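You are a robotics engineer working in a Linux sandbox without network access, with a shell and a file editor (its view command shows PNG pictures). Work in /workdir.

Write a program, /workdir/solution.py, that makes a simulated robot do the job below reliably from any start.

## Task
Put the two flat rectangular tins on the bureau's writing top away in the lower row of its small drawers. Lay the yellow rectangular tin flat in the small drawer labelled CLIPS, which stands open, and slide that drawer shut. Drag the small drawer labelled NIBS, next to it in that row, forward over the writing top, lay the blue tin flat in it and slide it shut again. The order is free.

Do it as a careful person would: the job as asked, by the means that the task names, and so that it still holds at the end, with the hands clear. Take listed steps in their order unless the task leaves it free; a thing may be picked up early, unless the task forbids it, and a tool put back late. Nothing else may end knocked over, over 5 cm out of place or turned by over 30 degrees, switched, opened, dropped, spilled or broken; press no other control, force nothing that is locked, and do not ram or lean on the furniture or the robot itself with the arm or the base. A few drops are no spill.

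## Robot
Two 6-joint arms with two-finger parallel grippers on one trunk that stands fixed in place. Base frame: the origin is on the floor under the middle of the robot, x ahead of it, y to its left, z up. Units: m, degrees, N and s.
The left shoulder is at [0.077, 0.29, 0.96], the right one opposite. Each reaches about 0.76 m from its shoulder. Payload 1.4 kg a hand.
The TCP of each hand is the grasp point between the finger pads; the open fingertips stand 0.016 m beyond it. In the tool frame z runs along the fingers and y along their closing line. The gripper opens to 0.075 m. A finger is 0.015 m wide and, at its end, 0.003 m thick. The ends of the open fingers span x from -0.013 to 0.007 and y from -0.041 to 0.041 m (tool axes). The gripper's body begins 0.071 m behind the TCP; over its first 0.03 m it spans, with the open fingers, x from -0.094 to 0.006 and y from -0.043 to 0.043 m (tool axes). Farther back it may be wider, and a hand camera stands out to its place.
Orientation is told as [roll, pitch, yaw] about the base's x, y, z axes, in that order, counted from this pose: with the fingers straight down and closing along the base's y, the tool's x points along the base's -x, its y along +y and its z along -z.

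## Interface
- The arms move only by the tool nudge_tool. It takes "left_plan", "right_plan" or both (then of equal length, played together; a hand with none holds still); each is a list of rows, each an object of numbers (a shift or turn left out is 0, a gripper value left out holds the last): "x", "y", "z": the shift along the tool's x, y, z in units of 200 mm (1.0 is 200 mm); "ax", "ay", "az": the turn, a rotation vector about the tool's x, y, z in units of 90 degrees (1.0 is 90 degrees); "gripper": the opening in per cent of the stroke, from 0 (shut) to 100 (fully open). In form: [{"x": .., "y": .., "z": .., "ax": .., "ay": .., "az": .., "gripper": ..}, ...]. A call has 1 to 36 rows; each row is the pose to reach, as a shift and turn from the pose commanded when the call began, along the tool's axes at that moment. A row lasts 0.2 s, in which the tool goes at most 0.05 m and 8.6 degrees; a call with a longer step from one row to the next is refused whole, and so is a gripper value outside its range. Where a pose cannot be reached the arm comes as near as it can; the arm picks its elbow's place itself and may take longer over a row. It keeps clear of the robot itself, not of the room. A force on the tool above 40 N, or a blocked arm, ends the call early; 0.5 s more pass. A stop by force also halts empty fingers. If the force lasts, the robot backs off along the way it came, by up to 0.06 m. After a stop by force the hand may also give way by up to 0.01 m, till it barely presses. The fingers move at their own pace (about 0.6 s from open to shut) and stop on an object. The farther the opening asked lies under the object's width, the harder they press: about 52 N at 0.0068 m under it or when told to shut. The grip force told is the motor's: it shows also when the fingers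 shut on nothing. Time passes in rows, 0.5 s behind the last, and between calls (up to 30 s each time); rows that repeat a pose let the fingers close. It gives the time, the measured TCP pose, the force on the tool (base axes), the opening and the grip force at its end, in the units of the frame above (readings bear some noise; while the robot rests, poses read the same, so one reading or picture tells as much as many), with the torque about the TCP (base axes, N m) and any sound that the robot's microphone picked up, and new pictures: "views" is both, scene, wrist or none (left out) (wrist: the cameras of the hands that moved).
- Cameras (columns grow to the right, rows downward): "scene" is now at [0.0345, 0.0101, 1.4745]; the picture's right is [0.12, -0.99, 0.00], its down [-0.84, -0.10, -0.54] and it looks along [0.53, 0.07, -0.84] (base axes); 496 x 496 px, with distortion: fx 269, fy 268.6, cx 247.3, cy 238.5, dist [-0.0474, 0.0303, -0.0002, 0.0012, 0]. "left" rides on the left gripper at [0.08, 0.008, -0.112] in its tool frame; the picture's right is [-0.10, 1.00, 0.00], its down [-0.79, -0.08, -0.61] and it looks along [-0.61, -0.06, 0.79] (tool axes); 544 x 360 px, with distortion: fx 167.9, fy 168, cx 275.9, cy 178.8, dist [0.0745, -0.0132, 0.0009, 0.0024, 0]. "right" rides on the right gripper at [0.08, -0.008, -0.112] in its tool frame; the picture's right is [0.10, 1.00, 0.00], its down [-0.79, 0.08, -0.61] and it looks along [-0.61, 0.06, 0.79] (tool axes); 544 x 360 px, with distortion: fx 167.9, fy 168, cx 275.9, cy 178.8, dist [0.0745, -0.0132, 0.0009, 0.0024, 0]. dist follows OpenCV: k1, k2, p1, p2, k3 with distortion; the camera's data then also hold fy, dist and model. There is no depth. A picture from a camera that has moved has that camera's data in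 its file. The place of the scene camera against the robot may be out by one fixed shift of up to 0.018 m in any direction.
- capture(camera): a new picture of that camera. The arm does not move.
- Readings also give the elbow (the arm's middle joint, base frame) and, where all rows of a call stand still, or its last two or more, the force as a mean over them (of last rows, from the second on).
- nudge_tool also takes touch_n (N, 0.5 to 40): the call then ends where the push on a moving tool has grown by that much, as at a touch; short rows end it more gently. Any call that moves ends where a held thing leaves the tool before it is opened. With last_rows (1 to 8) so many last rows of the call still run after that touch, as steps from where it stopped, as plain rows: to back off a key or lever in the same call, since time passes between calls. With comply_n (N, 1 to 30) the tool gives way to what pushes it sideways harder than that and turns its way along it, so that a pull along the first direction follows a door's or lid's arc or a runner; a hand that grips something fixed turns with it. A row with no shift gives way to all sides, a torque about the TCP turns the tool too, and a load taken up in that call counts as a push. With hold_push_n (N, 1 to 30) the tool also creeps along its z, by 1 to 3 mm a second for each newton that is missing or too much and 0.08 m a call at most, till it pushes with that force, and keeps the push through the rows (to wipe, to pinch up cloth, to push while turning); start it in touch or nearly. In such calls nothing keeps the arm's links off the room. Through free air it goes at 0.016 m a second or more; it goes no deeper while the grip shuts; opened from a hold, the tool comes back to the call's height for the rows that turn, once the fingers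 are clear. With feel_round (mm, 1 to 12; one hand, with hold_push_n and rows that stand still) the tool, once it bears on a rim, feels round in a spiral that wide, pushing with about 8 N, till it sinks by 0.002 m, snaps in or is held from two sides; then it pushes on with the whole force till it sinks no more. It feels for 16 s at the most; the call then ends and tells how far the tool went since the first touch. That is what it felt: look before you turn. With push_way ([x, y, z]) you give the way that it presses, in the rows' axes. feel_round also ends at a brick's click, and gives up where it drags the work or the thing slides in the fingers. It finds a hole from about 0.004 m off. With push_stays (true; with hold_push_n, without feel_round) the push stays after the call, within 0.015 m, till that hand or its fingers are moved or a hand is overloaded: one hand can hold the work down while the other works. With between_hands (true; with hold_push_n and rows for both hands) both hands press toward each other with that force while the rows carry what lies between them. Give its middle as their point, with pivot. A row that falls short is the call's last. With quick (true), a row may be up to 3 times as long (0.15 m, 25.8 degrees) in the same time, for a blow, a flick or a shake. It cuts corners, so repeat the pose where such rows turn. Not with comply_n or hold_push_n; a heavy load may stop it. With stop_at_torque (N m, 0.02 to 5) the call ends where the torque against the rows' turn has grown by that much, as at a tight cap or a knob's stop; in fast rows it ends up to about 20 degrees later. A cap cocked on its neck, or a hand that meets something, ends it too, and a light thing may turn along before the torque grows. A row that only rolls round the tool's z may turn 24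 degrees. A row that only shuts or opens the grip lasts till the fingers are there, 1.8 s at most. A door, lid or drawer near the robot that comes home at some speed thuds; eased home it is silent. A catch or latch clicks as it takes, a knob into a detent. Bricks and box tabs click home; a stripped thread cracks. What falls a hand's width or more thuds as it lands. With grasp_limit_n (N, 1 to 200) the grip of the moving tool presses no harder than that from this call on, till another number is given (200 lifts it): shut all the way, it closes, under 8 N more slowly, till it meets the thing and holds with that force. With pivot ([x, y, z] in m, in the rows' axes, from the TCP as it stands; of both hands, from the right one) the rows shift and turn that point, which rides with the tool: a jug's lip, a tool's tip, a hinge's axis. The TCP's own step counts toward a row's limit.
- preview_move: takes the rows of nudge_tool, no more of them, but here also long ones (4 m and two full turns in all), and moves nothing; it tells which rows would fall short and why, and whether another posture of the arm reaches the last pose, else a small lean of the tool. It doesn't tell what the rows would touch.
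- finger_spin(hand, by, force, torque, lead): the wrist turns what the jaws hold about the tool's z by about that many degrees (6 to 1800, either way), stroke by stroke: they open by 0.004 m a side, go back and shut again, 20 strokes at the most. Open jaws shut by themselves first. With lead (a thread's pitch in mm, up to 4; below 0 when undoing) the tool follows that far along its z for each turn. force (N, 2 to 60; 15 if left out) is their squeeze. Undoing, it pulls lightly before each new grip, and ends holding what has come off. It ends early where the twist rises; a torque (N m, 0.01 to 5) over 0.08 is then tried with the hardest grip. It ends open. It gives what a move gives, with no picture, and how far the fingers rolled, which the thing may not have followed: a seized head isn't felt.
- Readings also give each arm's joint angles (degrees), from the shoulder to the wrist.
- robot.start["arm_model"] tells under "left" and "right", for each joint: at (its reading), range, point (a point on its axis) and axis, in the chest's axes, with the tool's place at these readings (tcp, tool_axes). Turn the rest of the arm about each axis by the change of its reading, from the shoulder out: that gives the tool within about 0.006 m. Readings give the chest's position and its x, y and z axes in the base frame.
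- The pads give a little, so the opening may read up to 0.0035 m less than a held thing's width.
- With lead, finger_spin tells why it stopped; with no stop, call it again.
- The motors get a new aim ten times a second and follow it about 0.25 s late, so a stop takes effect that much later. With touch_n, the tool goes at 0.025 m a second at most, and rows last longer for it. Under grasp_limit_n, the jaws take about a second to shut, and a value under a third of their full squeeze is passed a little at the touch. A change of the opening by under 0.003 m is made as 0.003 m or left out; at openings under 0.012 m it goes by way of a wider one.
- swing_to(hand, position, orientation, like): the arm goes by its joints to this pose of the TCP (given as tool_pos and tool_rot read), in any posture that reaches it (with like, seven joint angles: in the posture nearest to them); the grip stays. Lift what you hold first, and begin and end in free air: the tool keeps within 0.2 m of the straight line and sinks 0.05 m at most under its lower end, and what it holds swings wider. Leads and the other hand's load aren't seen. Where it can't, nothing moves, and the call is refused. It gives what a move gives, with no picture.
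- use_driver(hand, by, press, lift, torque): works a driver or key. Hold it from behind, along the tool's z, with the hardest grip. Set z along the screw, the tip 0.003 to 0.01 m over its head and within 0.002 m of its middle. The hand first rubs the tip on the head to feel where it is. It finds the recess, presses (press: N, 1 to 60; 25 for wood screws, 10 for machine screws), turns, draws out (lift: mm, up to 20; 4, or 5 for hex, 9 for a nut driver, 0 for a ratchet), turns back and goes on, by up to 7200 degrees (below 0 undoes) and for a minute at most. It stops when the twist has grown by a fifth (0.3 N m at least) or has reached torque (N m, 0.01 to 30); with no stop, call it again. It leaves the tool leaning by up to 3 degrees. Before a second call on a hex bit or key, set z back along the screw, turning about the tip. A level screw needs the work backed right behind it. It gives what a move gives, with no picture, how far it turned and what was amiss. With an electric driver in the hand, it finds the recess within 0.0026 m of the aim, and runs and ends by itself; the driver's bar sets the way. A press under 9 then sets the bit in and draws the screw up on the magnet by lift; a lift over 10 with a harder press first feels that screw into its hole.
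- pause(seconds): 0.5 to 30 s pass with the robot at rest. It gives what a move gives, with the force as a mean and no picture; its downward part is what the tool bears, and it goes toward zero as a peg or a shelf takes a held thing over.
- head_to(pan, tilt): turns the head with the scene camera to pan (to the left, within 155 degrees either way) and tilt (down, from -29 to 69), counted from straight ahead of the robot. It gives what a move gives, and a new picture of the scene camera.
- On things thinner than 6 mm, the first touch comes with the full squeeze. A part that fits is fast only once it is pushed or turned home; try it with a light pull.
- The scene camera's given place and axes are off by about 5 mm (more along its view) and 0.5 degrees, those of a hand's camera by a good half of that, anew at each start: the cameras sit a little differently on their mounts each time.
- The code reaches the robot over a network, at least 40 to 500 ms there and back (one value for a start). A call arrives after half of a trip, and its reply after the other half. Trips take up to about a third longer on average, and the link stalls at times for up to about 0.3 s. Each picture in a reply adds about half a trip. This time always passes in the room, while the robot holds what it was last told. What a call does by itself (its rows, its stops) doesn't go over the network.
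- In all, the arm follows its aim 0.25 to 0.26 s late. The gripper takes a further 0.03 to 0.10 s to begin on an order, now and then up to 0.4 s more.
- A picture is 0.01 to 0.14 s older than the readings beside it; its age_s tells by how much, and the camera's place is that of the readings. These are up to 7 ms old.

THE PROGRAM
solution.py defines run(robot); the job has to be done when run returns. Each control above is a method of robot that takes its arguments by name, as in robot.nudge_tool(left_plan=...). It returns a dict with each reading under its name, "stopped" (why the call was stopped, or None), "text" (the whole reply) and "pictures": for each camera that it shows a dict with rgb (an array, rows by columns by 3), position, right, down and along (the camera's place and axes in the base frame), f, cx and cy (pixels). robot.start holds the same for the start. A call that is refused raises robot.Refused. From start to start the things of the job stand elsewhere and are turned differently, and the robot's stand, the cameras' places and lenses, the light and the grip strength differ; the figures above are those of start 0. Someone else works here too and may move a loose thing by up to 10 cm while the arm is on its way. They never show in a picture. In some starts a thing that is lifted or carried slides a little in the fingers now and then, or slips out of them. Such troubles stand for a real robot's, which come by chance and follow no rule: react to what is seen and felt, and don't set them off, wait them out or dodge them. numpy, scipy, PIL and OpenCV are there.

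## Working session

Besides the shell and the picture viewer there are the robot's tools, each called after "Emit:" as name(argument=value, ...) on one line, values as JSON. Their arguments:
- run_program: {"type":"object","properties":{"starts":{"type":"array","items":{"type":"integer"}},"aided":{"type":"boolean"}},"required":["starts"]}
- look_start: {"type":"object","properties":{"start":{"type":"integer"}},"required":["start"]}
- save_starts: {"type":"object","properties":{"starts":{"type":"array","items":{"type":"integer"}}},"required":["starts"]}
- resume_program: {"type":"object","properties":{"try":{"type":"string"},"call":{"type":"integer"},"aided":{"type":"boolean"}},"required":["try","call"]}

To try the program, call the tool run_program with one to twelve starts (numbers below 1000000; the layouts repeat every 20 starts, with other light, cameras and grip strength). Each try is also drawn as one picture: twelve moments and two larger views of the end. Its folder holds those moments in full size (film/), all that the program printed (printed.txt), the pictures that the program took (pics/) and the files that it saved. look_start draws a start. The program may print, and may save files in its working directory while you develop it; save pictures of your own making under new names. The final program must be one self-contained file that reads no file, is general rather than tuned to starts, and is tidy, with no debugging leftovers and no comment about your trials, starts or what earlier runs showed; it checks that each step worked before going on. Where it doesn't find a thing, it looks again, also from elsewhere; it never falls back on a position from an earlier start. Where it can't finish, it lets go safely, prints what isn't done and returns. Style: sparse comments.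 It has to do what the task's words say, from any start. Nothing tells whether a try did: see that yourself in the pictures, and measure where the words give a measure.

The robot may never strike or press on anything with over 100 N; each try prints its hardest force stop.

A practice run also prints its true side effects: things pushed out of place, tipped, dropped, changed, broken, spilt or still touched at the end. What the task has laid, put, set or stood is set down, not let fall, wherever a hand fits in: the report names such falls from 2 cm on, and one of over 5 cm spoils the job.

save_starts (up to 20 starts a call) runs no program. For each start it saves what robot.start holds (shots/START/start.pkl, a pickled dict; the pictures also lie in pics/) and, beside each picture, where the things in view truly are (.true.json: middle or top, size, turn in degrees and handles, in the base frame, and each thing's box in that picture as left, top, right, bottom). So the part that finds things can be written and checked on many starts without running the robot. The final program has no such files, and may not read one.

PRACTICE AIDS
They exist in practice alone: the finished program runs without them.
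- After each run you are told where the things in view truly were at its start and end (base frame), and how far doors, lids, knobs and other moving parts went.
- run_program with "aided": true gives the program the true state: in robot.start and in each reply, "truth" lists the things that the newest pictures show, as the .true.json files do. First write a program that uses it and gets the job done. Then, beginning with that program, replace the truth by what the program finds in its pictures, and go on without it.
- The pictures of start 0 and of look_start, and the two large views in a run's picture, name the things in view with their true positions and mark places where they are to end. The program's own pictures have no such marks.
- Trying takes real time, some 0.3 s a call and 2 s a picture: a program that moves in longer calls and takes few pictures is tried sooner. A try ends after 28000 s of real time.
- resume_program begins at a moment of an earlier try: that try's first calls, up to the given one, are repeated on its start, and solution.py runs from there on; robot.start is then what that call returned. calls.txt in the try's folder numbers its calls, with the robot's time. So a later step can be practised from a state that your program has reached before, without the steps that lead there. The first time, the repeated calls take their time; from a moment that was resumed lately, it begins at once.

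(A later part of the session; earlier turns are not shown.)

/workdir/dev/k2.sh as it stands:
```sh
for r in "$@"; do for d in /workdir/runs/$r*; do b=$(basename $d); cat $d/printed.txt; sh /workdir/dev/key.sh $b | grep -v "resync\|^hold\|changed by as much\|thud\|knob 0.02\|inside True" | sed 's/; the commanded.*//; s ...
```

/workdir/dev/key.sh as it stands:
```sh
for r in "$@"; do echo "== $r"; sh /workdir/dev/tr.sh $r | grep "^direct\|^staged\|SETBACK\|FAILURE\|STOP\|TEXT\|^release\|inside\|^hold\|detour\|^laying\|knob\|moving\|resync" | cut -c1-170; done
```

Emit:
run_program(starts=[110,111,112,113,114,115,116,117,118,119])

```text
start 110: the program ran to its end; ended at 369 s after 169 calls; force stops 0; side effects: none; picture: runs/034_start110/film.png
truly, at the start (base frame, m): paper clip tin middle [0.512, 0.088, 0.782], turned -178.0 degrees; pigeon clips top [0.74, 0.086, 0.794], turned 0.0 degrees; clips drawer middle [0.708, 0.086, 0.812], slid to 0.112 (shut 0.0, open 0.112); nibs drawer middle [0.82, -0.064, 0.812], slid to 0.0 (shut 0.0, open 0.112); nib tin middle [0.548, -0.041, 0.782], turned 73.0 degrees; polishing block middle [0.566, -0.278, 0.792], turned -80.0 degrees; beeswax tin middle [0.696, -0.33, 0.787], turned -90.0 degrees; top bureau drawer middle [0.657, -0.14, 0.648], slid to 0.0 (shut 0.0, open 0.304)
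truly, at the end (base frame, m): clips drawer middle [0.82, 0.086, 0.812], slid to -0.0 (shut 0.0, open 0.112); nibs drawer middle [0.82, -0.064, 0.812], slid to -0.0 (shut 0.0, open 0.112); nib tin middle [0.836, -0.075, 0.8], turned 95.0 degrees; polishing block middle [0.566, -0.278, 0.792], turned -80.0 degrees; label pad middle [0.65, 0.5, 0.807], turned 0.0 degrees; beeswax tin middle [0.696, -0.33, 0.787], turned -90.0 degrees
truly, parts that move: clips drawer slides from 0 (shut) to 112 (open) mm: 112 at the start, -0 to 112 on the way, -0 at the end; nibs drawer slides from 0 (shut) to 112 (open) mm: 0 at the start, 0 to 110 on the way, -0 at the end; top bureau drawer slides from 0 (shut) to 304 (open) mm: 0 at the start, 0 to 0 on the way, 0 at the end; bills drawer slides from 0 (shut) to 112 (open) mm: 0 at the start, 0 to 0 on the way, 0 at the end; receipts drawer slides from 0 (shut) to 112 (open) mm: 0 at the start, 0 to 0 on the way, 0 at the end; recipes drawer slides from 0 (shut) to 112 (open) mm: 0 at the start, 0 to 0 on the way, 0 at the end; left cookbook cupboard door turns from 0 (shut) to 100 (open) degrees: 0 at the start, 0 to 0 on the way, 0 at the end; sealing wax drawer slides from 0 (shut) to 112 (open) mm: 0 at the start, 0 to 0 on the way, 0 at the end

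start 111: the program ran to its end; ended at 298 s after 133 calls; force stops 0; side effects: none; picture: runs/034_start111/film.png
truly, at the start (base frame, m): paper clip tin middle [0.456, 0.236, 0.782], turned 86.0 degrees; pigeon clips top [0.69, 0.236, 0.794], turned 0.0 degrees; clips drawer middle [0.658, 0.236, 0.812], slid to 0.112 (shut 0.0, open 0.112); nibs drawer middle [0.77, 0.086, 0.812], slid to 0.0 (shut 0.0, open 0.112); nib tin middle [0.539, 0.057, 0.782], turned 78.0 degrees; polishing block middle [0.562, -0.18, 0.792], turned -80.0 degrees; beeswax tin middle [0.646, -0.18, 0.787], turned -90.0 degrees
truly, at the end (base frame, m): clips drawer middle [0.77, 0.236, 0.812], slid to -0.0 (shut 0.0, open 0.112); nibs drawer middle [0.77, 0.086, 0.812], slid to -0.0 (shut 0.0, open 0.112); polishing block middle [0.562, -0.18, 0.792], turned -80.0 degrees; beeswax tin middle [0.646, -0.18, 0.787], turned -90.0 degrees
truly, parts that move: clips drawer slides from 0 (shut) to 112 (open) mm: 112 at the start, -0 to 112 on the way, -0 at the end; nibs drawer slides from 0 (shut) to 112 (open) mm: 0 at the start, 0 to 112 on the way, -0 at the end; bills drawer slides from 0 (shut) to 112 (open) mm: 0 at the start, 0 to 0 on the way, 0 at the end; receipts drawer slides from 0 (shut) to 112 (open) mm: 0 at the start, 0 to 0 on the way, 0 at the end; top bureau drawer slides from 0 (shut) to 304 (open) mm: 0 at the start, 0 to 0 on the way, 0 at the end; left cookbook cupboard door turns from 0 (shut) to 100 (open) degrees: 0 at the start, 0 to 0 on the way, 0 at the end; recipes drawer slides from 0 (shut) to 112 (open) mm: 0 at the start, 0 to 0 on the way, 0 at the end; sealing wax drawer slides from 0 (shut) to 112 (open) mm: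 0 at the start, 0 to 0 on the way, 0 at the end

start 112: the program ran to its end; ended at 417 s after 163 calls; force stops 0; side effects: none; picture: runs/034_start112/film.png
truly, at the start (base frame, m): paper clip tin middle [0.58, -0.002, 0.782], turned 44.0 degrees; clips drawer middle [0.708, -0.014, 0.812], slid to 0.112 (shut 0.0, open 0.112); nibs drawer middle [0.82, -0.164, 0.812], slid to 0.0 (shut 0.0, open 0.112); nib tin middle [0.515, -0.194, 0.782], turned 159.0 degrees; polishing block middle [0.566, -0.366, 0.792], turned -80.0 degrees
truly, at the end (base frame, m): paper clip tin middle [0.833, -0.024, 0.8], turned 75.0 degrees; clips drawer middle [0.82, -0.014, 0.812], slid to -0.0 (shut 0.0, open 0.112); nibs drawer middle [0.82, -0.164, 0.812], slid to -0.0 (shut 0.0, open 0.112); nib tin middle [0.837, -0.17, 0.8], turned 91.0 degrees; polishing block middle [0.566, -0.366, 0.792], turned -80.0 degrees; label pad middle [0.65, 0.4, 0.807], turned 0.0 degrees
truly, parts that move: clips drawer slides from 0 (shut) to 112 (open) mm: 112 at the start, -0 to 112 on the way, -0 at the end; nibs drawer slides from 0 (shut) to 112 (open) mm: 0 at the start, 0 to 112 on the way, -0 at the end; recipes drawer slides from 0 (shut) to 112 (open) mm: 0 at the start, 0 to 0 on the way, 0 at the end; receipts drawer slides from 0 (shut) to 112 (open) mm: 0 at the start, 0 to 0 on the way, 0 at the end; sealing wax drawer slides from 0 (shut) to 112 (open) mm: 0 at the start, 0 to 0 on the way, 0 at the end; coins drawer slides from 0 (shut) to 112 (open) mm: 0 at the start, 0 to 0 on the way, 0 at the end; top bureau drawer slides from 0 (shut) to 304 (open) mm: 0 at the start, 0 to 0 on the way, 0 at the end; spare keys drawer slides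 from 0 (shut) to 112 (open) mm: 0 at the start, 0 to 0 on the way, 0 at the end

start 113: the program ran to its end; ended at 356 s after 147 calls; force stops 0; side effects: none; picture: runs/034_start113/film.png
truly, at the start (base frame, m): paper clip tin middle [0.565, 0.111, 0.782], turned -66.0 degrees; clips drawer middle [0.708, 0.086, 0.812], slid to 0.112 (shut 0.0, open 0.112); nibs drawer middle [0.82, -0.064, 0.812], slid to 0.0 (shut 0.0, open 0.112); nib tin middle [0.591, 0.014, 0.782], turned 149.0 degrees; polishing block middle [0.566, -0.3, 0.792], turned -80.0 degrees
truly, at the end (base frame, m): clips drawer middle [0.82, 0.086, 0.812], slid to -0.0 (shut 0.0, open 0.112); nibs drawer middle [0.82, -0.064, 0.812], slid to -0.0 (shut 0.0, open 0.112); nib tin middle [0.846, -0.074, 0.8], turned 96.0 degrees; polishing block middle [0.566, -0.3, 0.792], turned -80.0 degrees; label pad middle [0.65, 0.5, 0.807], turned 0.0 degrees; beeswax tin middle [0.696, -0.33, 0.787], turned -90.0 degrees
truly, parts that move: clips drawer slides from 0 (shut) to 112 (open) mm: 112 at the start, -0 to 112 on the way, -0 at the end; nibs drawer slides from 0 (shut) to 112 (open) mm: 0 at the start, 0 to 109.9 on the way, -0 at the end; bills drawer slides from 0 (shut) to 112 (open) mm: 0 at the start, 0 to 0 on the way, 0 at the end; receipts drawer slides from 0 (shut) to 112 (open) mm: 0 at the start, 0 to 0 on the way, 0 at the end; left cookbook cupboard door turns from 0 (shut) to 100 (open) degrees: 0 at the start, 0 to 0 on the way, 0 at the end; top bureau drawer slides from 0 (shut) to 304 (open) mm: 0 at the start, 0 to 0 on the way, 0 at the end; recipes drawer slides from 0 (shut) to 112 (open) mm: 0 at the start, 0 to 0 on the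 way, 0 at the end; sealing wax drawer slides from 0 (shut) to 112 (open) mm: 0 at the start, 0 to 0 on the way, 0 at the end

start 114: the program ran to its end; ended at 241 s after 108 calls; force stops 0; side effects: none; picture: runs/034_start114/film.png
truly, at the start (base frame, m): paper clip tin middle [0.529, -0.108, 0.782], turned 46.0 degrees; pigeon clips top [0.74, -0.114, 0.794], turned 0.0 degrees; clips drawer middle [0.708, -0.114, 0.812], slid to 0.112 (shut 0.0, open 0.112); nibs drawer middle [0.82, -0.264, 0.812], slid to 0.0 (shut 0.0, open 0.112); nib tin middle [0.621, -0.181, 0.782], turned -170.0 degrees
truly, at the end (base frame, m): paper clip tin middle [0.838, -0.119, 0.8], turned 90.0 degrees; clips drawer middle [0.82, -0.114, 0.812], slid to -0.0 (shut 0.0, open 0.112); nibs drawer middle [0.82, -0.264, 0.812], slid to -0.0 (shut 0.0, open 0.112); label pad middle [0.65, 0.3, 0.807], turned 0.0 degrees; polishing block middle [0.594, -0.53, 0.792], turned -80.0 degrees
truly, parts that move: clips drawer slides from 0 (shut) to 112 (open) mm: 112 at the start, -0 to 112 on the way, -0 at the end; nibs drawer slides from 0 (shut) to 112 (open) mm: 0 at the start, 0 to 108.3 on the way, -0 at the end; recipes drawer slides from 0 (shut) to 112 (open) mm: 0 at the start, 0 to 0 on the way, 0 at the end; receipts drawer slides from 0 (shut) to 112 (open) mm: 0 at the start, 0 to 0 on the way, 0 at the end; sealing wax drawer slides from 0 (shut) to 112 (open) mm: 0 at the start, 0 to 0 on the way, 0 at the end; coins drawer slides from 0 (shut) to 112 (open) mm: 0 at the start, 0 to 0 on the way, 0 at the end; top bureau drawer slides from 0 (shut) to 304 (open) mm: 0 at the start, 0 to 0 on the way, 0 at the end; spare keys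 drawer slides from 0 (shut) to 112 (open) mm: 0 at the start, 0 to 0 on the way, 0 at the end

start 115: the program ran to its end; ended at 273 s after 119 calls; force stops 0; side effects: none; picture: runs/034_start115/film.png
truly, at the start (base frame, m): paper clip tin middle [0.606, 0.248, 0.782], turned -106.0 degrees; clips drawer middle [0.708, 0.186, 0.812], slid to 0.112 (shut 0.0, open 0.112); nibs drawer middle [0.82, 0.036, 0.812], slid to 0.0 (shut 0.0, open 0.112); nib tin middle [0.545, 0.043, 0.782], turned 94.0 degrees; polishing block middle [0.601, -0.23, 0.792], turned -80.0 degrees; beeswax tin middle [0.696, -0.23, 0.787], turned -90.0 degrees
truly, at the end (base frame, m): clips drawer middle [0.82, 0.186, 0.812], slid to -0.0 (shut 0.0, open 0.112); nibs drawer middle [0.82, 0.036, 0.812], slid to -0.0 (shut 0.0, open 0.112); polishing block middle [0.601, -0.23, 0.792], turned -80.0 degrees; beeswax tin middle [0.696, -0.23, 0.787], turned -90.0 degrees
truly, parts that move: clips drawer slides from 0 (shut) to 112 (open) mm: 112 at the start, -0 to 112 on the way, -0 at the end; nibs drawer slides from 0 (shut) to 112 (open) mm: 0 at the start, 0 to 107.8 on the way, -0 at the end; bills drawer slides from 0 (shut) to 112 (open) mm: 0 at the start, 0 to 0 on the way, 0 at the end; receipts drawer slides from 0 (shut) to 112 (open) mm: 0 at the start, 0 to 0 on the way, 0 at the end; top bureau drawer slides from 0 (shut) to 304 (open) mm: 0 at the start, 0 to 0 on the way, 0 at the end; recipes drawer slides from 0 (shut) to 112 (open) mm: 0 at the start, 0 to 0 on the way, 0 at the end; sealing wax drawer slides from 0 (shut) to 112 (open) mm: 0 at the start, 0 to 0 on the way, 0 at the end; left cookbook cupboard door turns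 from 0 (shut) to 100 (open) degrees: 0 at the start, 0 to 0 on the way, 0 at the end

start 116: the program ran to its end; ended at 341 s after 147 calls; force stops 0; side effects: none; picture: runs/034_start116/film.png
truly, at the start (base frame, m): paper clip tin middle [0.532, 0.044, 0.782], turned -88.0 degrees; pigeon clips top [0.74, 0.086, 0.794], turned 0.0 degrees; clips drawer middle [0.708, 0.086, 0.812], slid to 0.112 (shut 0.0, open 0.112); nibs drawer middle [0.82, -0.064, 0.812], slid to 0.0 (shut 0.0, open 0.112); nib tin middle [0.553, -0.034, 0.782], turned 56.0 degrees; polishing block middle [0.566, -0.282, 0.792], turned -80.0 degrees
truly, at the end (base frame, m): clips drawer middle [0.82, 0.086, 0.812], slid to -0.0 (shut 0.0, open 0.112); nibs drawer middle [0.82, -0.064, 0.812], slid to -0.0 (shut 0.0, open 0.112); nib tin middle [0.825, -0.078, 0.8], turned 92.0 degrees; polishing block middle [0.566, -0.282, 0.792], turned -80.0 degrees; beeswax tin middle [0.696, -0.33, 0.787], turned -90.0 degrees; label pad middle [0.65, 0.5, 0.807], turned 0.0 degrees
truly, parts that move: clips drawer slides from 0 (shut) to 112 (open) mm: 112 at the start, -0 to 112 on the way, -0 at the end; nibs drawer slides from 0 (shut) to 112 (open) mm: 0 at the start, 0 to 110.6 on the way, -0 at the end; bills drawer slides from 0 (shut) to 112 (open) mm: 0 at the start, 0 to 0 on the way, 0 at the end; receipts drawer slides from 0 (shut) to 112 (open) mm: 0 at the start, 0 to 0 on the way, 0 at the end; top bureau drawer slides from 0 (shut) to 304 (open) mm: 0 at the start, 0 to 0 on the way, 0 at the end; recipes drawer slides from 0 (shut) to 112 (open) mm: 0 at the start, 0 to 0 on the way, 0 at the end; left cookbook cupboard door turns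 from 0 (shut) to 100 (open) degrees: 0 at the start, 0 to 0 on the way, 0 at the end; sealing wax drawer slides from 0 (shut) to 112 (open) mm: 0 at the start, 0 to 0 on the way, 0 at the end

start 117: the program ran to its end; ended at 304 s after 127 calls; force stops 0; side effects: none; picture: runs/034_start117/film.png
truly, at the start (base frame, m): paper clip tin middle [0.574, 0.121, 0.782], turned 62.0 degrees; pigeon clips top [0.74, 0.086, 0.794], turned 0.0 degrees; clips drawer middle [0.708, 0.086, 0.812], slid to 0.112 (shut 0.0, open 0.112); nibs drawer middle [0.82, -0.064, 0.812], slid to 0.0 (shut 0.0, open 0.112); nib tin middle [0.527, -0.039, 0.782], turned -70.0 degrees; polishing block middle [0.605, -0.33, 0.792], turned -80.0 degrees; label pad middle [0.65, 0.5, 0.807], turned 0.0 degrees
truly, at the end (base frame, m): clips drawer middle [0.82, 0.086, 0.812], slid to -0.0 (shut 0.0, open 0.112); nibs drawer middle [0.82, -0.064, 0.812], slid to -0.0 (shut 0.0, open 0.112); nib tin middle [0.831, -0.08, 0.8], turned -89.0 degrees; polishing block middle [0.605, -0.33, 0.792], turned -80.0 degrees; beeswax tin middle [0.696, -0.33, 0.787], turned -90.0 degrees; label pad middle [0.65, 0.5, 0.807], turned 0.0 degrees
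truly, parts that move: clips drawer slides from 0 (shut) to 112 (open) mm: 112 at the start, -0 to 112 on the way, -0 at the end; nibs drawer slides from 0 (shut) to 112 (open) mm: 0 at the start, 0 to 110.4 on the way, -0 at the end; bills drawer slides from 0 (shut) to 112 (open) mm: 0 at the start, 0 to 0 on the way, 0 at the end; receipts drawer slides from 0 (shut) to 112 (open) mm: 0 at the start, 0 to 0 on the way, 0 at the end; top bureau drawer slides from 0 (shut) to 304 (open) mm: 0 at the start, 0 to 0 on the way, 0 at the end; recipes drawer slides from 0 (shut) to 112 (open) mm: 0 at the start, 0 to 0 on the way, 0 at the end; left cookbook cupboard door turns from 0 (shut) to 100 (open) degrees: 0 at the start, 0 to 0 on the way, 0 at the end; sealing wax drawer slides from 0 (shut) to 112 (open) mm: 0 at the start, 0 to 0 on the way, 0 at the end

start 118: the program ran to its end; ended at 318 s after 139 calls; force stops 0; side effects: none; picture: runs/034_start118/film.png
truly, at the start (base frame, m): paper clip tin middle [0.558, 0.077, 0.782], turned 159.0 degrees; clips drawer middle [0.708, 0.086, 0.812], slid to 0.112 (shut 0.0, open 0.112); nibs drawer middle [0.82, -0.064, 0.812], slid to 0.0 (shut 0.0, open 0.112); nib tin middle [0.547, -0.084, 0.782], turned 26.0 degrees; polishing block middle [0.566, -0.285, 0.792], turned -80.0 degrees
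truly, at the end (base frame, m): clips drawer middle [0.82, 0.086, 0.812], slid to -0.0 (shut 0.0, open 0.112); nibs drawer middle [0.82, -0.064, 0.812], slid to -0.0 (shut 0.0, open 0.112); nib tin middle [0.824, -0.085, 0.8], turned -105.0 degrees; polishing block middle [0.566, -0.285, 0.792], turned -80.0 degrees; beeswax tin middle [0.696, -0.33, 0.787], turned -90.0 degrees; label pad middle [0.65, 0.5, 0.807], turned 0.0 degrees
truly, parts that move: clips drawer slides from 0 (shut) to 112 (open) mm: 112 at the start, -0 to 112 on the way, -0 at the end; nibs drawer slides from 0 (shut) to 112 (open) mm: 0 at the start, 0 to 109.2 on the way, -0 at the end; bills drawer slides from 0 (shut) to 112 (open) mm: 0 at the start, 0 to 0 on the way, 0 at the end; receipts drawer slides from 0 (shut) to 112 (open) mm: 0 at the start, 0 to 0 on the way, 0 at the end; top bureau drawer slides from 0 (shut) to 304 (open) mm: 0 at the start, 0 to 0 on the way, 0 at the end; recipes drawer slides from 0 (shut) to 112 (open) mm: 0 at the start, 0 to 0 on the way, 0 at the end; left cookbook cupboard door turns from 0 (shut) to 100 (open) degrees: 0 at the start, 0 to 0 on the way, 0 at the end; sealing wax drawer slides from 0 (shut) to 112 (open) mm: 0 at the start, 0 to 0 on the way, 0 at the end

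start 119: the program ran to its end; ended at 1341 s after 738 calls; force stops 0; side effects: none; picture: runs/034_start119/film.png
truly, at the start (base frame, m): paper clip tin middle [0.694, -0.299, 0.782], turned -165.0 degrees; pigeon clips top [0.686, -0.44, 0.794], turned -90.0 degrees; clips drawer middle [0.686, -0.408, 0.812], slid to 0.112 (shut 0.0, open 0.112); nibs drawer middle [0.536, -0.52, 0.812], slid to 0.0 (shut 0.0, open 0.112); nib tin middle [0.594, -0.275, 0.782], turned -153.0 degrees; beeswax tin middle [0.27, -0.396, 0.787], turned 180.0 degrees; polishing block middle [0.332, -0.266, 0.792], turned -170.0 degrees; coins drawer middle [0.236, -0.52, 0.897], slid to 0.0 (shut 0.0, open 0.112); spare keys drawer middle [0.236, -0.52, 0.812], slid to 0.0 (shut 0.0, open 0.112); recipes drawer middle [0.386, -0.52, 0.897], slid to 0.0 (shut 0.0, open 0.112); sealing wax drawer middle [0.386, -0.52, 0.812], slid to 0.0 (shut 0.0, open 0.112); jams tin middle [0.392, -0.551, 1.051], turned 178.0 degrees; receipts drawer middle [0.536, -0.52, 0.897], slid to 0.0 (shut 0.0, open 0.112); right cookbook cupboard door middle [0.308, -0.454, 1.287], turned to 0.0 degrees (shut 0.0, open 100.0); top bureau drawer middle [0.46, -0.357, 0.648], slid to 0.0 (shut 0.0, open 0.304); soups tin middle [0.528, -0.55, 1.051], turned -175.0 degrees
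truly, at the end (base frame, m): paper clip tin middle [0.542, -0.331, 0.782], turned 149.0 degrees; pigeon clips top [0.686, -0.451, 0.794], turned -90.0 degrees; clips drawer middle [0.686, -0.419, 0.812], slid to 0.1011 (shut 0.0, open 0.112); nibs drawer middle [0.536, -0.52, 0.812], slid to -0.0 (shut 0.0, open 0.112); polishing block middle [0.332, -0.266, 0.792], turned -170.0 degrees; recipes drawer middle [0.386, -0.52, 0.897], slid to 0.0 (shut 0.0, open 0.112); beeswax tin middle [0.27, -0.396, 0.787], turned 180.0 degrees; jams tin middle [0.392, -0.551, 1.051], turned 178.0 degrees; coins drawer middle [0.236, -0.52, 0.897], slid to 0.0 (shut 0.0, open 0.112); sealing wax drawer middle [0.386, -0.52, 0.812], slid to 0.0 (shut 0.0, open 0.112); spare keys drawer middle [0.236, -0.52, 0.812], slid to 0.0 (shut 0.0, open 0.112); right cookbook cupboard door middle [0.308, -0.454, 1.287], turned to 0.0 degrees (shut 0.0, open 100.0); receipts drawer middle [0.536, -0.515, 0.897], slid to 0.0055 (shut 0.0, open 0.112); mocha cup middle [0.341, -0.536, 1.307], turned 129.0 degrees; top bureau drawer middle [0.46, -0.357, 0.648], slid to 0.0 (shut 0.0, open 0.304); mocha cup middle [0.447, -0.54, 1.307], turned 130.0 degrees
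truly, parts that move: clips drawer slides from 0 (shut) to 112 (open) mm: 112 at the start, 49.6 to 112 on the way, 101.1 at the end; nibs drawer slides from 0 (shut) to 112 (open) mm: 0 at the start, 0 to 112 on the way, -0 at the end; coins drawer slides from 0 (shut) to 112 (open) mm: 0 at the start, 0 to 0 on the way, 0 at the end; spare keys drawer slides from 0 (shut) to 112 (open) mm: 0 at the start, 0 to 0 on the way, 0 at the end; recipes drawer slides from 0 (shut) to 112 (open) mm: 0 at the start, 0 to 0 on the way, 0 at the end; sealing wax drawer slides from 0 (shut) to 112 (open) mm: 0 at the start, 0 to 0 on the way, 0 at the end; receipts drawer slides from 0 (shut) to 112 (open) mm: 0 at the start, 0 to 5.6 on the way, 5.5 at the end; right cookbook cupboard door turns from 0 (shut) to 100 (open) degrees: 0 at the start, 0 to 0 on the way, 0 at the end
Trouble: the yellow tin went wrong too often
Trouble: the yellow tin went wrong too often
Not done: the yellow tin is not seen lying in the CLIPS drawer.
Not done: the CLIPS drawer is not shut.
```

```bash
cd /workdir; sh dev/k2.sh 034 | cut -c1-1500
```

```text
== 034_start110|direct yellow 17.2 left 0, 15.0, 0.013 False|SETBACK the tin lies elsewhere now|direct yellow 26.4 left 2, 40.0, 0.013 False|SETBACK the tin is not seen where it lay|direct yellow 27.7 left 1, 30.0, 0.005 False|staged 17.2 left 1, 25.0, -0.005 [-245., 140.], -90|direct yellow 17.2 left 0, 15.0, 0.013 False|laying [-40.3 166.8 838.8] 20.5| STOP row 5 left hand: the held thing left the tool|SETBACK the tin slipped out of the fingers|direct yellow 17.2 left 2, 15.0, 0.013 False|laying [-28.9 160.9 835.8] 16.3|release [1.1 -1.6 3.8] [-33. 159. 821.1]|direct blue 24.7 right 0, 25.0, 0.013 True|staged 25.9 left 0, 25.0, -0.007 [-230.,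 115.], 30|direct blue 25.9 right 0, 30.0, 0.013 False|laying [-43.7 -20.1 843.6] 28.9|laying [-47.6 -17.6 844.3] 23.1|release [-0.3 -0.1 0.6] [-48.2 -16.9 824.8]| inside False|
== 034_start111|direct yellow 1.1 left 0, 40.0, 0.013 False|laying [-36.1 153.9 816. ] 1.5|release [0. 0.4 -0.1] [-45.2 154.3 802.4]|direct blue 1.6 left 0, 35.0, 0.002999999999999999 True|staged 0.3 left 0, 15.0, -0.007 [-170., 115.], 0|direct blue 0.3 left 0, 40.0, 0.013 False|laying [-34.8 7.8 814. ] -0.9|release [0.7 -0.7 2.7] [-42.3 7. 802.8]|
== 034_start112|direct yellow 37.9 left 0, 35.0, 0.013 False|staged 35.1 left 0, 30.0, -0.007 [-230., 165.], -45|laying [-58.6 184.8 827.8] inf|SETBACK the tin cannot be brought down in the drawer|direct yellow inf None None False|staged 34.2 left 0, 35.0, -0.007 [-230., 65.], -30|direct yellow 34.2 right 0, 20.0, 0.013 False|staged 34.2 left 0, 35.0, -0.007 [-230., 65.], -30|laying [-46. 129.9 853.1] 33.1|release [0. 0.3 1.3] [-50.4 131.1 835.3]|direct blue 13.0 right 0, 30.0, 0.013 True|staged 13.0 right 0, 15.0, -0.015 [-230., 115.], 45|direct blue 13.0 right 0, 30.0, 0.013 False|laying [-26.3 -9. 829.3] 11.5|release [-0.5 0.2 1.1] [-33.6 -8.8 813.6]|
== 034_start113|direct yellow 25.0 left 0, 25.0, 0.013 False|laying [-26.4 160.6 831.7] 13.2|release [1.2 -2. 5.1] [-31.1 158.5 819.2]|direct blue 31.5 right 0, 40.0, 0.013 True|staged 30.2 right 0, 35.0, -0.007 [-215., 115.], 45|direct blue 30.2 right 0, 35.0, 0.013 False|staged 30.2 right 0, 30.0, -0.007 [-215., 115.], 45|direct blue 30.2 right 0, 35.0, 0.013 False|staged 22.8 right 0, 30.0, -0.007 [-245., -60.], 90|direct blue 22.8 right 0, 10.0, 0.013 False|laying [-38.3 -12.5 843. ] 22.1|release [2.6 2.3 4. ] [-41.6 -9.8 827. ]| inside False|
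== 034_start114|direct yellow 9.7 right 0, 35.0, 0.013 False|laying [-28.4 142. 824.2] 8.9|release [0.2 1. 2.5] [-34.2 143. 812.4]|direct blue 0.3 right 1, 40.0, -0.005 True|staged -0.5 right 1, 20.0, -0.005 [-185., 90.], -90|SETBACK the tin lies elsewhere now|direct blue -0.4 right 1, 40.0, 0.005 False|laying [-31.3 -0. 813.2] -0.6|release [2.8 0.3 2.8] [-27.2 0.4 803.2]|
== 034_start115|direct yellow 5.7 left 0, 40.0, 0.013 False|laying [-31.2 158. 819.5] 2.2|release [0.3 -1.2 1.8] [-38.9 156.6 804.9]|direct blue 29.2 left 0, 25.0, 0.013 True|staged 24.7 left 0, 20.0, -0.007 [-230., 115.], -15|direct blue 24.7 left 0, 10.0, 0.013 False|laying [-40.6 16.3 846.5] 25.2|release [0.2 0.7 2. ] [-45.8 15.9 828.2]|
== 034_start116|direct yellow 9.6 left 0, 30.0, 0.013 False|SETBACK the tin lies elsewhere now|direct yellow 9.6 left 0, 30.0, 0.013 False|laying [-40.1 168.1 839.8] 23.3| STOP row 5 left hand: the held thing left the tool|SETBACK the tin slipped out of the fingers|direct yellow 9.8 left 0, 35.0, 0.013 False|laying [-40. 168.2 839.9] 23.8|release [-1. -1.3 1.5] [-48.7 167. 826.3]| still moving|direct blue 25.4 right 0, 35.0, 0.013 True|staged 25.4 left 0, 30.0, -0.007 [-230., 115.], 0|direct blue 25.4 right 0, 35.0, 0.013 False|laying [-42.9 -17.5 840.8] 26.3|release [-0.8 0.5 -0.8] [-50.6 -17.1 826.5]| inside False|
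== 034_start117|direct yellow 25.8 left 0, 30.0, 0.013 False|laying [-42.9 165.2 839.4] 23.9|release [-0.9 -0.6 -0.5] [-50.3 164.2 824.5]|direct blue 23.0 right 0, 20.0, 0.013 True|staged 25.8 left 0, 35.0, -0.007 [-230., 115.], 30|direct blue 25.8 right 0, 30.0, 0.013 False|laying [-43.9 -19.4 842.7] 27.7|release [-0.6 0.4 -1.8] [-49.1 -19.2 826.8]| inside False|
== 034_start118|direct yellow 28.5 left 3, 20.0, 0.005 False|staged 20.7 left 3, 20.0, -0.005 [-245., 165.], 90|direct yellow 20.7 left 2, 10.0, 0.013 False|laying [-40.5 164.8 841.2] 21.0|release [-0.6 -0.1 -0.8] [-47. 164.5 821.2]|direct blue 27.2 right 1, 20.0, 0.005 True|staged 17.7 left 0, 35.0, -0.007 [-245., 115.], -90|direct blue 17.7 right 2, 35.0, 0.013 False|laying [-43.6 -19.4 841. ] 26.7|release [2.7 0.6 2.7] [-45.2 -18.7 830.3]|
Trouble: the yellow tin went wrong too often
Trouble: the yellow tin went wrong too often
Not done: the yellow tin is not seen lying in the CLIPS drawer.
Not done: the CLIPS drawer is not shut.
== 034_start119|direct yellow inf None None False|staged inf None None False|direct yellow inf None None True|staged 16.0 right 1, 35.0, -0.005 [-170., -35.], -30|direct yellow 16.0 right 2, 10.0, 0.013 False|FAILURE the yellow tin went wrong too often|direct blue 1.1 right 0, 40.0, 0.013 False|laying [-37.4 -3.3 815.1] 1.1|release [-1.6 0.9 1.6] [-46. -2.5 803.7]|direct yellow 16.7 right 2, 10.0, 0.013 False|FAILURE the yellow tin went wrong too often|
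```

```bash
cd /workdir; cut -c1-170 runs/034_start119/trace.txt | grep -v "fit \[" | awk '/direct yellow 16.0/{n++} n>=1' | head -120
```

```text
direct yellow 16.0 right (2, np.float64(10.0), np.float64(0.013)) False
  r t83 at [-105.4  137.4  829.4] err [-0.3  0.6  2.5] q [  3.  63.  55.  31. 141.  94.] dq [-0.  -0.6  0.8 -0.7 -0.3  0.1] -+-+++ F [-7.8, -1.0, 0.5] gap 0.042
  fix 63/71 moves tip by [-1.1 -0.2  1. ]
  NIBS 1.4
  look 10 at [-106.5  137.2  830.4]
  r t85 at [-88.4 143.5 819.7] err [0.9 0.2 3.3] q [  1.  65.  54.  28. 140.  91.] dq [-0.  -0.4  0.2 -0.1  0.2 -0.1] -+---- F [-8.4, -0.7, 0.6] gap 0.042
  fix 48/53 moves tip by [-1.9  0.6  0.2]
  NIBS 0.7
  look 11 at [-90.4 144.1 819.9]
  r t88 at [-73.  150.6 810.3] err [0.6 0.8 4.3] q [ -1.  67.  52.  26. 139.  89.] dq [-0.1 -0.5  0.1 -0.  -0.   0.1] -+---- F [-5.9, -0.5, 1.6] gap 0.042
  r t89 at [-72.8 150.8 806.5] err [0.8 1.  0.5] q [ -1.  68.  52.  26. 139.  88.] dq [-0.1  0.  -0.  -0.4 -0.  -0.5] 000000 F [-7.9, 0.2, 1.3] gap 0.042
  knob 0.0211
  r t93 at [-78.3 149.8 805.5] err [14.  -0.  -0.5] q [  0.  69.  49.  28. 140.  90.] dq [-1.3  0.2  0.2 -1.4  0.3 -1.8] ++-+++ F [-6.4, -4.8, -0.6] gap 0.0211
  r t96 at [-88.5 150.3 805.5] err [22.7  0.5 -0.4] q [  2.  71.  45.  33. 142.  95.] dq [-1.8  0.9 -0.7 -0.9  1.6  0.3] ++-+++ F [-4.9, -10.8, -1.6] gap 0.0211
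  r t98 at [-124.4  150.2  805.5] err [ 5.5  0.5 -0.5] q [  5.  73.  42.  38. 143. 100.] dq [-0.3  0.2  0.3 -0.5  1.1  2. ] ++-+-+ F [-5.6, -10.3, -3.2] gap 0.0211
  STOP stopped in row 4 (right hand): the force on the tool changed by as much as was asked; the commanded pose now lies on the row's line, as far along as t
  resync
  synced [-0.7 -1.2 -0.8]
  r t100 at [-120.2  150.5  805. ] err [0. 0. 0.] q [  5.  73.  42.  38. 143. 100.] dq [0. 0. 0. 0. 0. 0.] 000000 F [12.6, 2.0, -1.1] gap 0.0211
  r t106 at [-148.1  137.   819.1] err [-0.3 -1.4 -5.2] q [  7.  69.  45.  42. 142. 101.] dq [ 0.   0.5 -0.1  0.2 -0.   0.3] +-++-+ F [7.9, 1.8, -1.6] gap 0.0421
  fix 55/58 moves tip by [ 3.2 -0.2 -0.6]
  look 12 at [-144.8  136.8  818.5]
  r t109 at [-144.   108.8  955.8] err [ 0.4 -3.  -5.3] q [  5.  45.  56.  43. 130.  74.] dq [-0.  -0.1  1.  -0.1  0.  -0.2] --++-- F [-8.1, -0.7, -4.1] gap 0.075
  fix 76/78 moves tip by [-2.4  0.2 -0.3]
  CLIPS 92.9
  NIBS 0.5
  look 13 at [-146.4  109.   955.5]
hold [(array([25.7, 10.1, -4.1]), 6.7, 'right')]
direct yellow 16.0 right (2, np.float64(10.0), np.float64(0.013)) False
  r t112 at [-148.1  138.7  831.1] err [-0.7  2.7  3. ] q [  7.  65.  50.  38. 140.  98.] dq [ 0.  -0.  -0.4 -0.3  0.1  0.3] ++--++ F [-7.8, -2.9, 0.6] gap 0.042
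  fix 69/76 moves tip by [2.8 0.4 1. ]
  look 14 at [-145.3  139.1  832.1]
  r t115 at [-132.6  145.1  819.9] err [-0.5  2.3  2.8] q [  6.  67.  48.  36. 139.  96.] dq [ 0.   0.2 -0.9  0.3 -0.   0.3] -+---- F [-9.2, -0.8, -0.2] gap 0.042
  fix 57/62 moves tip by [-1.2 -0.4  0. ]
  look 15 at [-133.8  144.7  819.9]
  r t118 at [-117.   151.2  809.1] err [-0.2  1.6  3. ] q [  4.  69.  47.  33. 138.  93.] dq [-0.  -0.1 -0.4  0.2 -0.1  0.2] -+---- F [-7.0, -1.0, 1.6] gap 0.042
  r t119 at [-116.6  150.3  804.1] err [ 0.2  0.7 -2. ] q [  4.  69.  48.  32. 138.  93.] dq [-0.   0.1  0.4 -0.9 -0.1 -0.6] 000000 F [2.0, 0.2, 0.7] gap 0.042
  knob 0.0215
  r t122 at [-120.9  149.9  804.2] err [ 9.1  0.3 -1.9] q [  4.  70.  46.  34. 139.  94.] dq [-0.8 -0.1  0.9 -1.6  0.  -1.5] ++-+++ F [-7.1, -4.1, -0.6] gap 0.0215
  r t128 at [-125.1  151.3  804.4] err [0. 0. 0.] q [  5.  74.  39.  40. 142.  98.] dq [0. 0. 0. 0. 0. 0.] 000000 F [-5.9, -11.1, -3.8] gap 0.0215
  r t133 at [-152.5  135.6  820.5] err [-0.7 -2.1 -4.8] q [  8.  67.  48.  40. 140.  99.] dq [ 0.1  0.4 -0.   0.4 -0.1  0.4] +-++-+ F [6.4, 1.3, -0.7] gap 0.0424
  fix 51/54 moves tip by [ 0.4  0.  -0.6]
  look 16 at [-152.1  135.6  819.9]
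  r t136 at [-165.4  165.9  935.7] err [ 0.9 -0.4 -4. ] q [  7.  52.  56.  28. 134.  99.] dq [-0.1  0.3  0.  -0.  -0.  -0.4] --+--- F [7.1, 0.7, 0.9] gap 0.075
  fix 74/79 moves tip by [-1.9 -0.2 -0.7]
  CLIPS 92.5
  NIBS 0.9
  look 17 at [-167.2  165.7  935. ]
hold [(array([25.9, 10.2, -4.1]), 6.7, 'right')]
direct yellow 16.0 right (2, np.float64(10.0), np.float64(0.013)) False
  r t139 at [-146.4  136.4  831. ] err [0.5 0.6 2.9] q [  7.  64.  52.  37. 140.  98.] dq [-0.1 -0.6  0.6 -0.5 -0.2 -0.2] -+-++- F [-7.1, -0.5, 0.4] gap 0.042
  fix 69/78 moves tip by [-0.4  0.6  1.2]
  look 18 at [-146.8  137.   832.1]
  r t142 at [-131.6  144.1  821.5] err [0.  1.4 4.4] q [  5.  66.  50.  35. 139.  96.] dq [-0.  -0.1 -0.7  0.7  0.   0.4] -+---- F [-3.2, 0.3, 0.5] gap 0.042
  r t143 at [-131.7  143.9  816. ] err [-0.   1.1 -1.1] q [  5.  66.  51.  34. 139.  95.] dq [ 0.   0.1  0.3 -0.9  0.1 -0.3] 000000 F [1.4, 1.5, 0.8] gap 0.042
  fix 56/61 moves tip by [ 0.5 -0.2 -0.2]
  look 19 at [-131.2  143.6  815.8]
  r t146 at [-116.1  150.   809.3] err [0.3 0.4 3.2] q [  4.  68.  49.  32. 139.  93.] dq [ 0.1 -0.3  0.1 -0.   0.4  0.1] -+---- F [-8.2, -0.2, 0.7] gap 0.042
  r t147 at [-116.1  150.8  808.8] err [0.3 1.2 2.6] q [  3.  68.  49.  32. 138.  93.] dq [-0.1 -0.2 -0.2 -0.  -0.1 -0.2] 000000 F [-5.8, -0.6, 0.5] gap 0.042
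  r t149 at [-116.4  151.3  807.1] err [0.  1.7 1. ] q [  3.  69.  49.  31. 138.  93.] dq [-0.  -0.   0.  -0.6 -0.1 -0.2] 000000 F [1.1, 0.6, 0.9] gap 0.042
  knob 0.0211
  r t152 at [-120.6  149.1  805.4] err [ 9.3 -0.5 -0.7] q [  4.  70.  46.  35. 139.  94.] dq [-0.8  0.1  0.  -0.4  0.2 -0.9] ++-+++ F [-7.7, -5.5, 0.2] gap 0.0211
  r t157 at [-124.3  150.6  805.5] err [0. 0. 0.] q [  5.  74.  40.  40. 143.  98.] dq [0. 0. 0. 0. 0. 0.] 000000 F [-11.5, -11.3, -0.4] gap 0.0211
  r t162 at [-151.   136.8  821.9] err [ 0.  -0.7 -3.4] q [  7.  66.  49.  39. 140.  99.] dq [ 0.   0.6 -0.5  0.5  0.1  0.4] +-+--+ F [9.3, 1.1, -1.5] gap 0.0421
  fix 52/56 moves tip by [ 1.6  0.1 -0.4]
  look 20 at [-149.4  136.9  821.6]
  r t166 at [-165.2  165.8  935.5] err [ 1.1 -0.5 -4.2] q [  7.  52.  57.  28. 134.  99.] dq [-0.1  0.2  0.4 -0.3  0.1 -0.1] --+--0 F [2.1, 0.4, -0.8] gap 0.075
  fix 74/79 moves tip by [-1.7 -0.3 -0.6]
  CLIPS 93.1
  NIBS 1.0
  look 21 at [-166.9  165.6  934.9]
hold [(array([25.3, 10.5, -4. ]), 6.8, 'right')]
direct yellow 16.0 right (2, np.float64(10.0), np.float64(0.013)) False
  r t169 at [-146.7  137.1  831.8] err [0.7 1.1 3.4] q [  7.  65.  50.  39. 139.  98.] dq [-0.1 -0.7  0.7 -0.8 -0.2 -0.3] -+-++- F [-5.0, -1.5, 0.7] gap 0.042
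  fix 70/77 moves tip by [-0.   0.4  1.3]
  look 22 at [-146.7  137.5  833.1]
  r t172 at [-131.9  143.6  820.9] err [0.3 0.7 3.6] q [  5.  67.  49.  36. 139.  95.] dq [ 0.  -0.6  0.6 -0.6  0.2 -0.3] -+---- F [-7.8, -1.2, 1.1] gap 0.042
  fix 60/65 moves tip by [-0.1 -0.2 -0.1]
  look 23 at [-132.   143.4  820.9]
  r t174 at [-116.6  150.7  810.3] err [0.5 1.1 4.2] q [  3.  69.  47.  34. 138.  93.] dq [-0.  -0.4  0.1 -0.1  0.  -0.2] -+---- F [-3.8, 0.2, 1.7] gap 0.042
  r t176 at [-116.8  151.8  809.3] err [0.2 2.2 3.1] q [  3.  69.  47.  33. 138.  93.] dq [-0.  -0.2 -0.1 -0.5  0.1 -0.1] 000000 F [-3.3, 0.5, 1.0] gap 0.042
  r t177 at [-116.9  149.6  805.4] err [ 0.2 -0.1 -0.7] q [  3.  70.  47.  34. 138.  93.] dq [-0.   0.4 -0.7  0.6 -0.  -0.1] 000000 F [-5.0, -1.3, 1.2] gap 0.042
  knob 0.0211
  r t180 at [-121.5  149.7  805.3] err [ 8.5  0.1 -0.9] q [  4.  70.  45.  36. 139.  94.] dq [-0.8 -0.   0.3 -0.9  0.1 -1.2] ++-+++ F [-5.3, -3.3, -0.2] gap 0.0211
  r t186 at [-125.2  151.7  805.2] err [0. 0. 0.] q [  5.  75.  37.  42. 142.  98.] dq [0. 0. 0. 0. 0. 0.] 000000 F [-12.9, -11.2, -1.2] gap 0.0211
  r t191 at [-151.7  137.4  821.5] err [ 0.1 -0.3 -4.1] q [  7.  67.  47.  40. 140.  99.] dq [ 0.   0.5 -0.  -0.2  0.2  0.2] +-+--+ F [8.3, 1.3, -1.0] gap 0.0421
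  fix 52/55 moves tip by [ 1.6  0.1 -0.9]
  look 24 at [-150.1  137.5  820.7]
  r t194 at [-165.3  165.6  935.1] err [ 1.  -0.7 -4.6] q [  7.  52.  57.  28. 134.  99.] dq [-0.1  0.   0.9 -0.7  0.   0.1] --+--0 F [5.5, 1.2, 0.7] gap 0.075
  fix 74/79 moves tip by [-1.9 -0.4 -0.5]
  CLIPS 93.4
  NIBS 1.3
  look 25 at [-167.2  165.2  934.6]
hold [(array([25.2, 11.1, -3.8]), 6.9, 'right')]
direct yellow 16.0 right (2, np.float64(10.0), np.float64(0.013)) False
  r t197 at [-148.2  136.7  830.7] err [-0.7  0.7  1.9] q [  7.  64.  50.  39. 139.  98.] dq [-0.  -0.6  0.8 -0.8 -0.4 -0.4] -+-++- F [-8.9, -1.9, -0.3] gap 0.042
  fix 70/75 moves tip by [-0.4  0.5  1.2]
  look 26 at [-148.5  137.2  831.9]
  r t200 at [-131.9  143.9  821.3] err [0.5 1.1 3.8] q [  5.  66.  49.  36. 138.  95.] dq [-0.  -0.7  0.9 -1.1  0.1 -0.2] -+---- F [-3.4, -0.9, 2.1] gap 0.042
  r t201 at [-132.7  144.2  819.2] err [-0.3  1.4  1.6] q [  5.  67.  47.  37. 138.  96.] dq [ 0.   0.4 -1.   0.7  0.1  0.2] 000000 F [-6.6, -1.2, 1.3] gap 0.042
  fix 56/64 moves tip by [ 1.2 -0.  -0. ]
  look 27 at [-131.5  144.2  819.1]
  r t204 at [-117.   149.9  809.7] err [0.4 0.3 3.5] q [  3.  69.  47.  35. 138.  93.] dq [ 0.  -0.2 -0.2  0.3  0.2  0. ] -+---- F [-6.9, -1.1, 0.8] gap 0.042
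  r t205 at [-117.   150.9  808. ] err [0.3 1.3 1.8] q [  3.  69.  47.  34. 138.  93.] dq [-0.  -0.  -0.2 -0.1  0.1  0. ] 000000 F [-3.7, -0.8, 1.1] gap 0.042
  knob 0.0213
  r t208 at [-121.7  149.3  806.5] err [ 8.2 -0.3  0.3] q [  4.  70.  45.  36. 138.  94.] dq [-0.7 -0.2  0.6 -1.   0.4 -1.5] ++-+++ F [-8.3, -4.5, 0.0] gap 0.0213
  r t214 at [-125.7  150.6  806.6] err [0. 0. 0.] q [  5.  74.  39.  41. 142.  97.] dq [0. 0. 0. 0. 0. 0.] 000000 F [-6.0, -10.4, -2.2] gap 0.0215
  r t219 at [-151.7  136.   821. ] err [ 0.3 -1.7 -5. ] q [  7.  67.  47.  42. 139.  99.] dq [ 0.1  0.7 -0.4  0.5  0.4  0.2] +-++-+ F [7.3, 1.8, -1.8] gap 0.0424
  fix 52/57 moves tip by [ 0.8 -0.2 -0.7]
  look 28 at [-150.9  135.8  820.3]
  r t222 at [-166.5  167.   935.5] err [-0.2  0.7 -4.2] q [  7.  52.  56.  29. 134.  99.] dq [ 0.   0.7 -0.5  0.2  0.1  0.2] --+--0 F [13.1, 3.6, 0.7] gap 0.075
  fix 74/79 moves tip by [-0.7 -0.4 -0.8]
  CLIPS 94.0
  NIBS 1.4
  look 29 at [-167.2  166.6  934.8]
hold [(array([25.9, 10.5, -4.1]), 6.7, 'right')]
direct yellow 16.0 right (2, np.float64(10.0), np.float64(0.013)) False
  r t226 at [-146.9  137.2  832.1] err [1.4 1.5 3.9] q [  7.  64.  51.  38. 140.  98.] dq [-0.2 -0.4  0.  -0.2 -0.1 -0. ] 0+-++- F [-1.5, -1.3, 1.7] gap 0.042
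  fix 69/76 moves tip by [-1.   0.9  1.3]
  look 30 at [-147.9  138.1  833.4]
```

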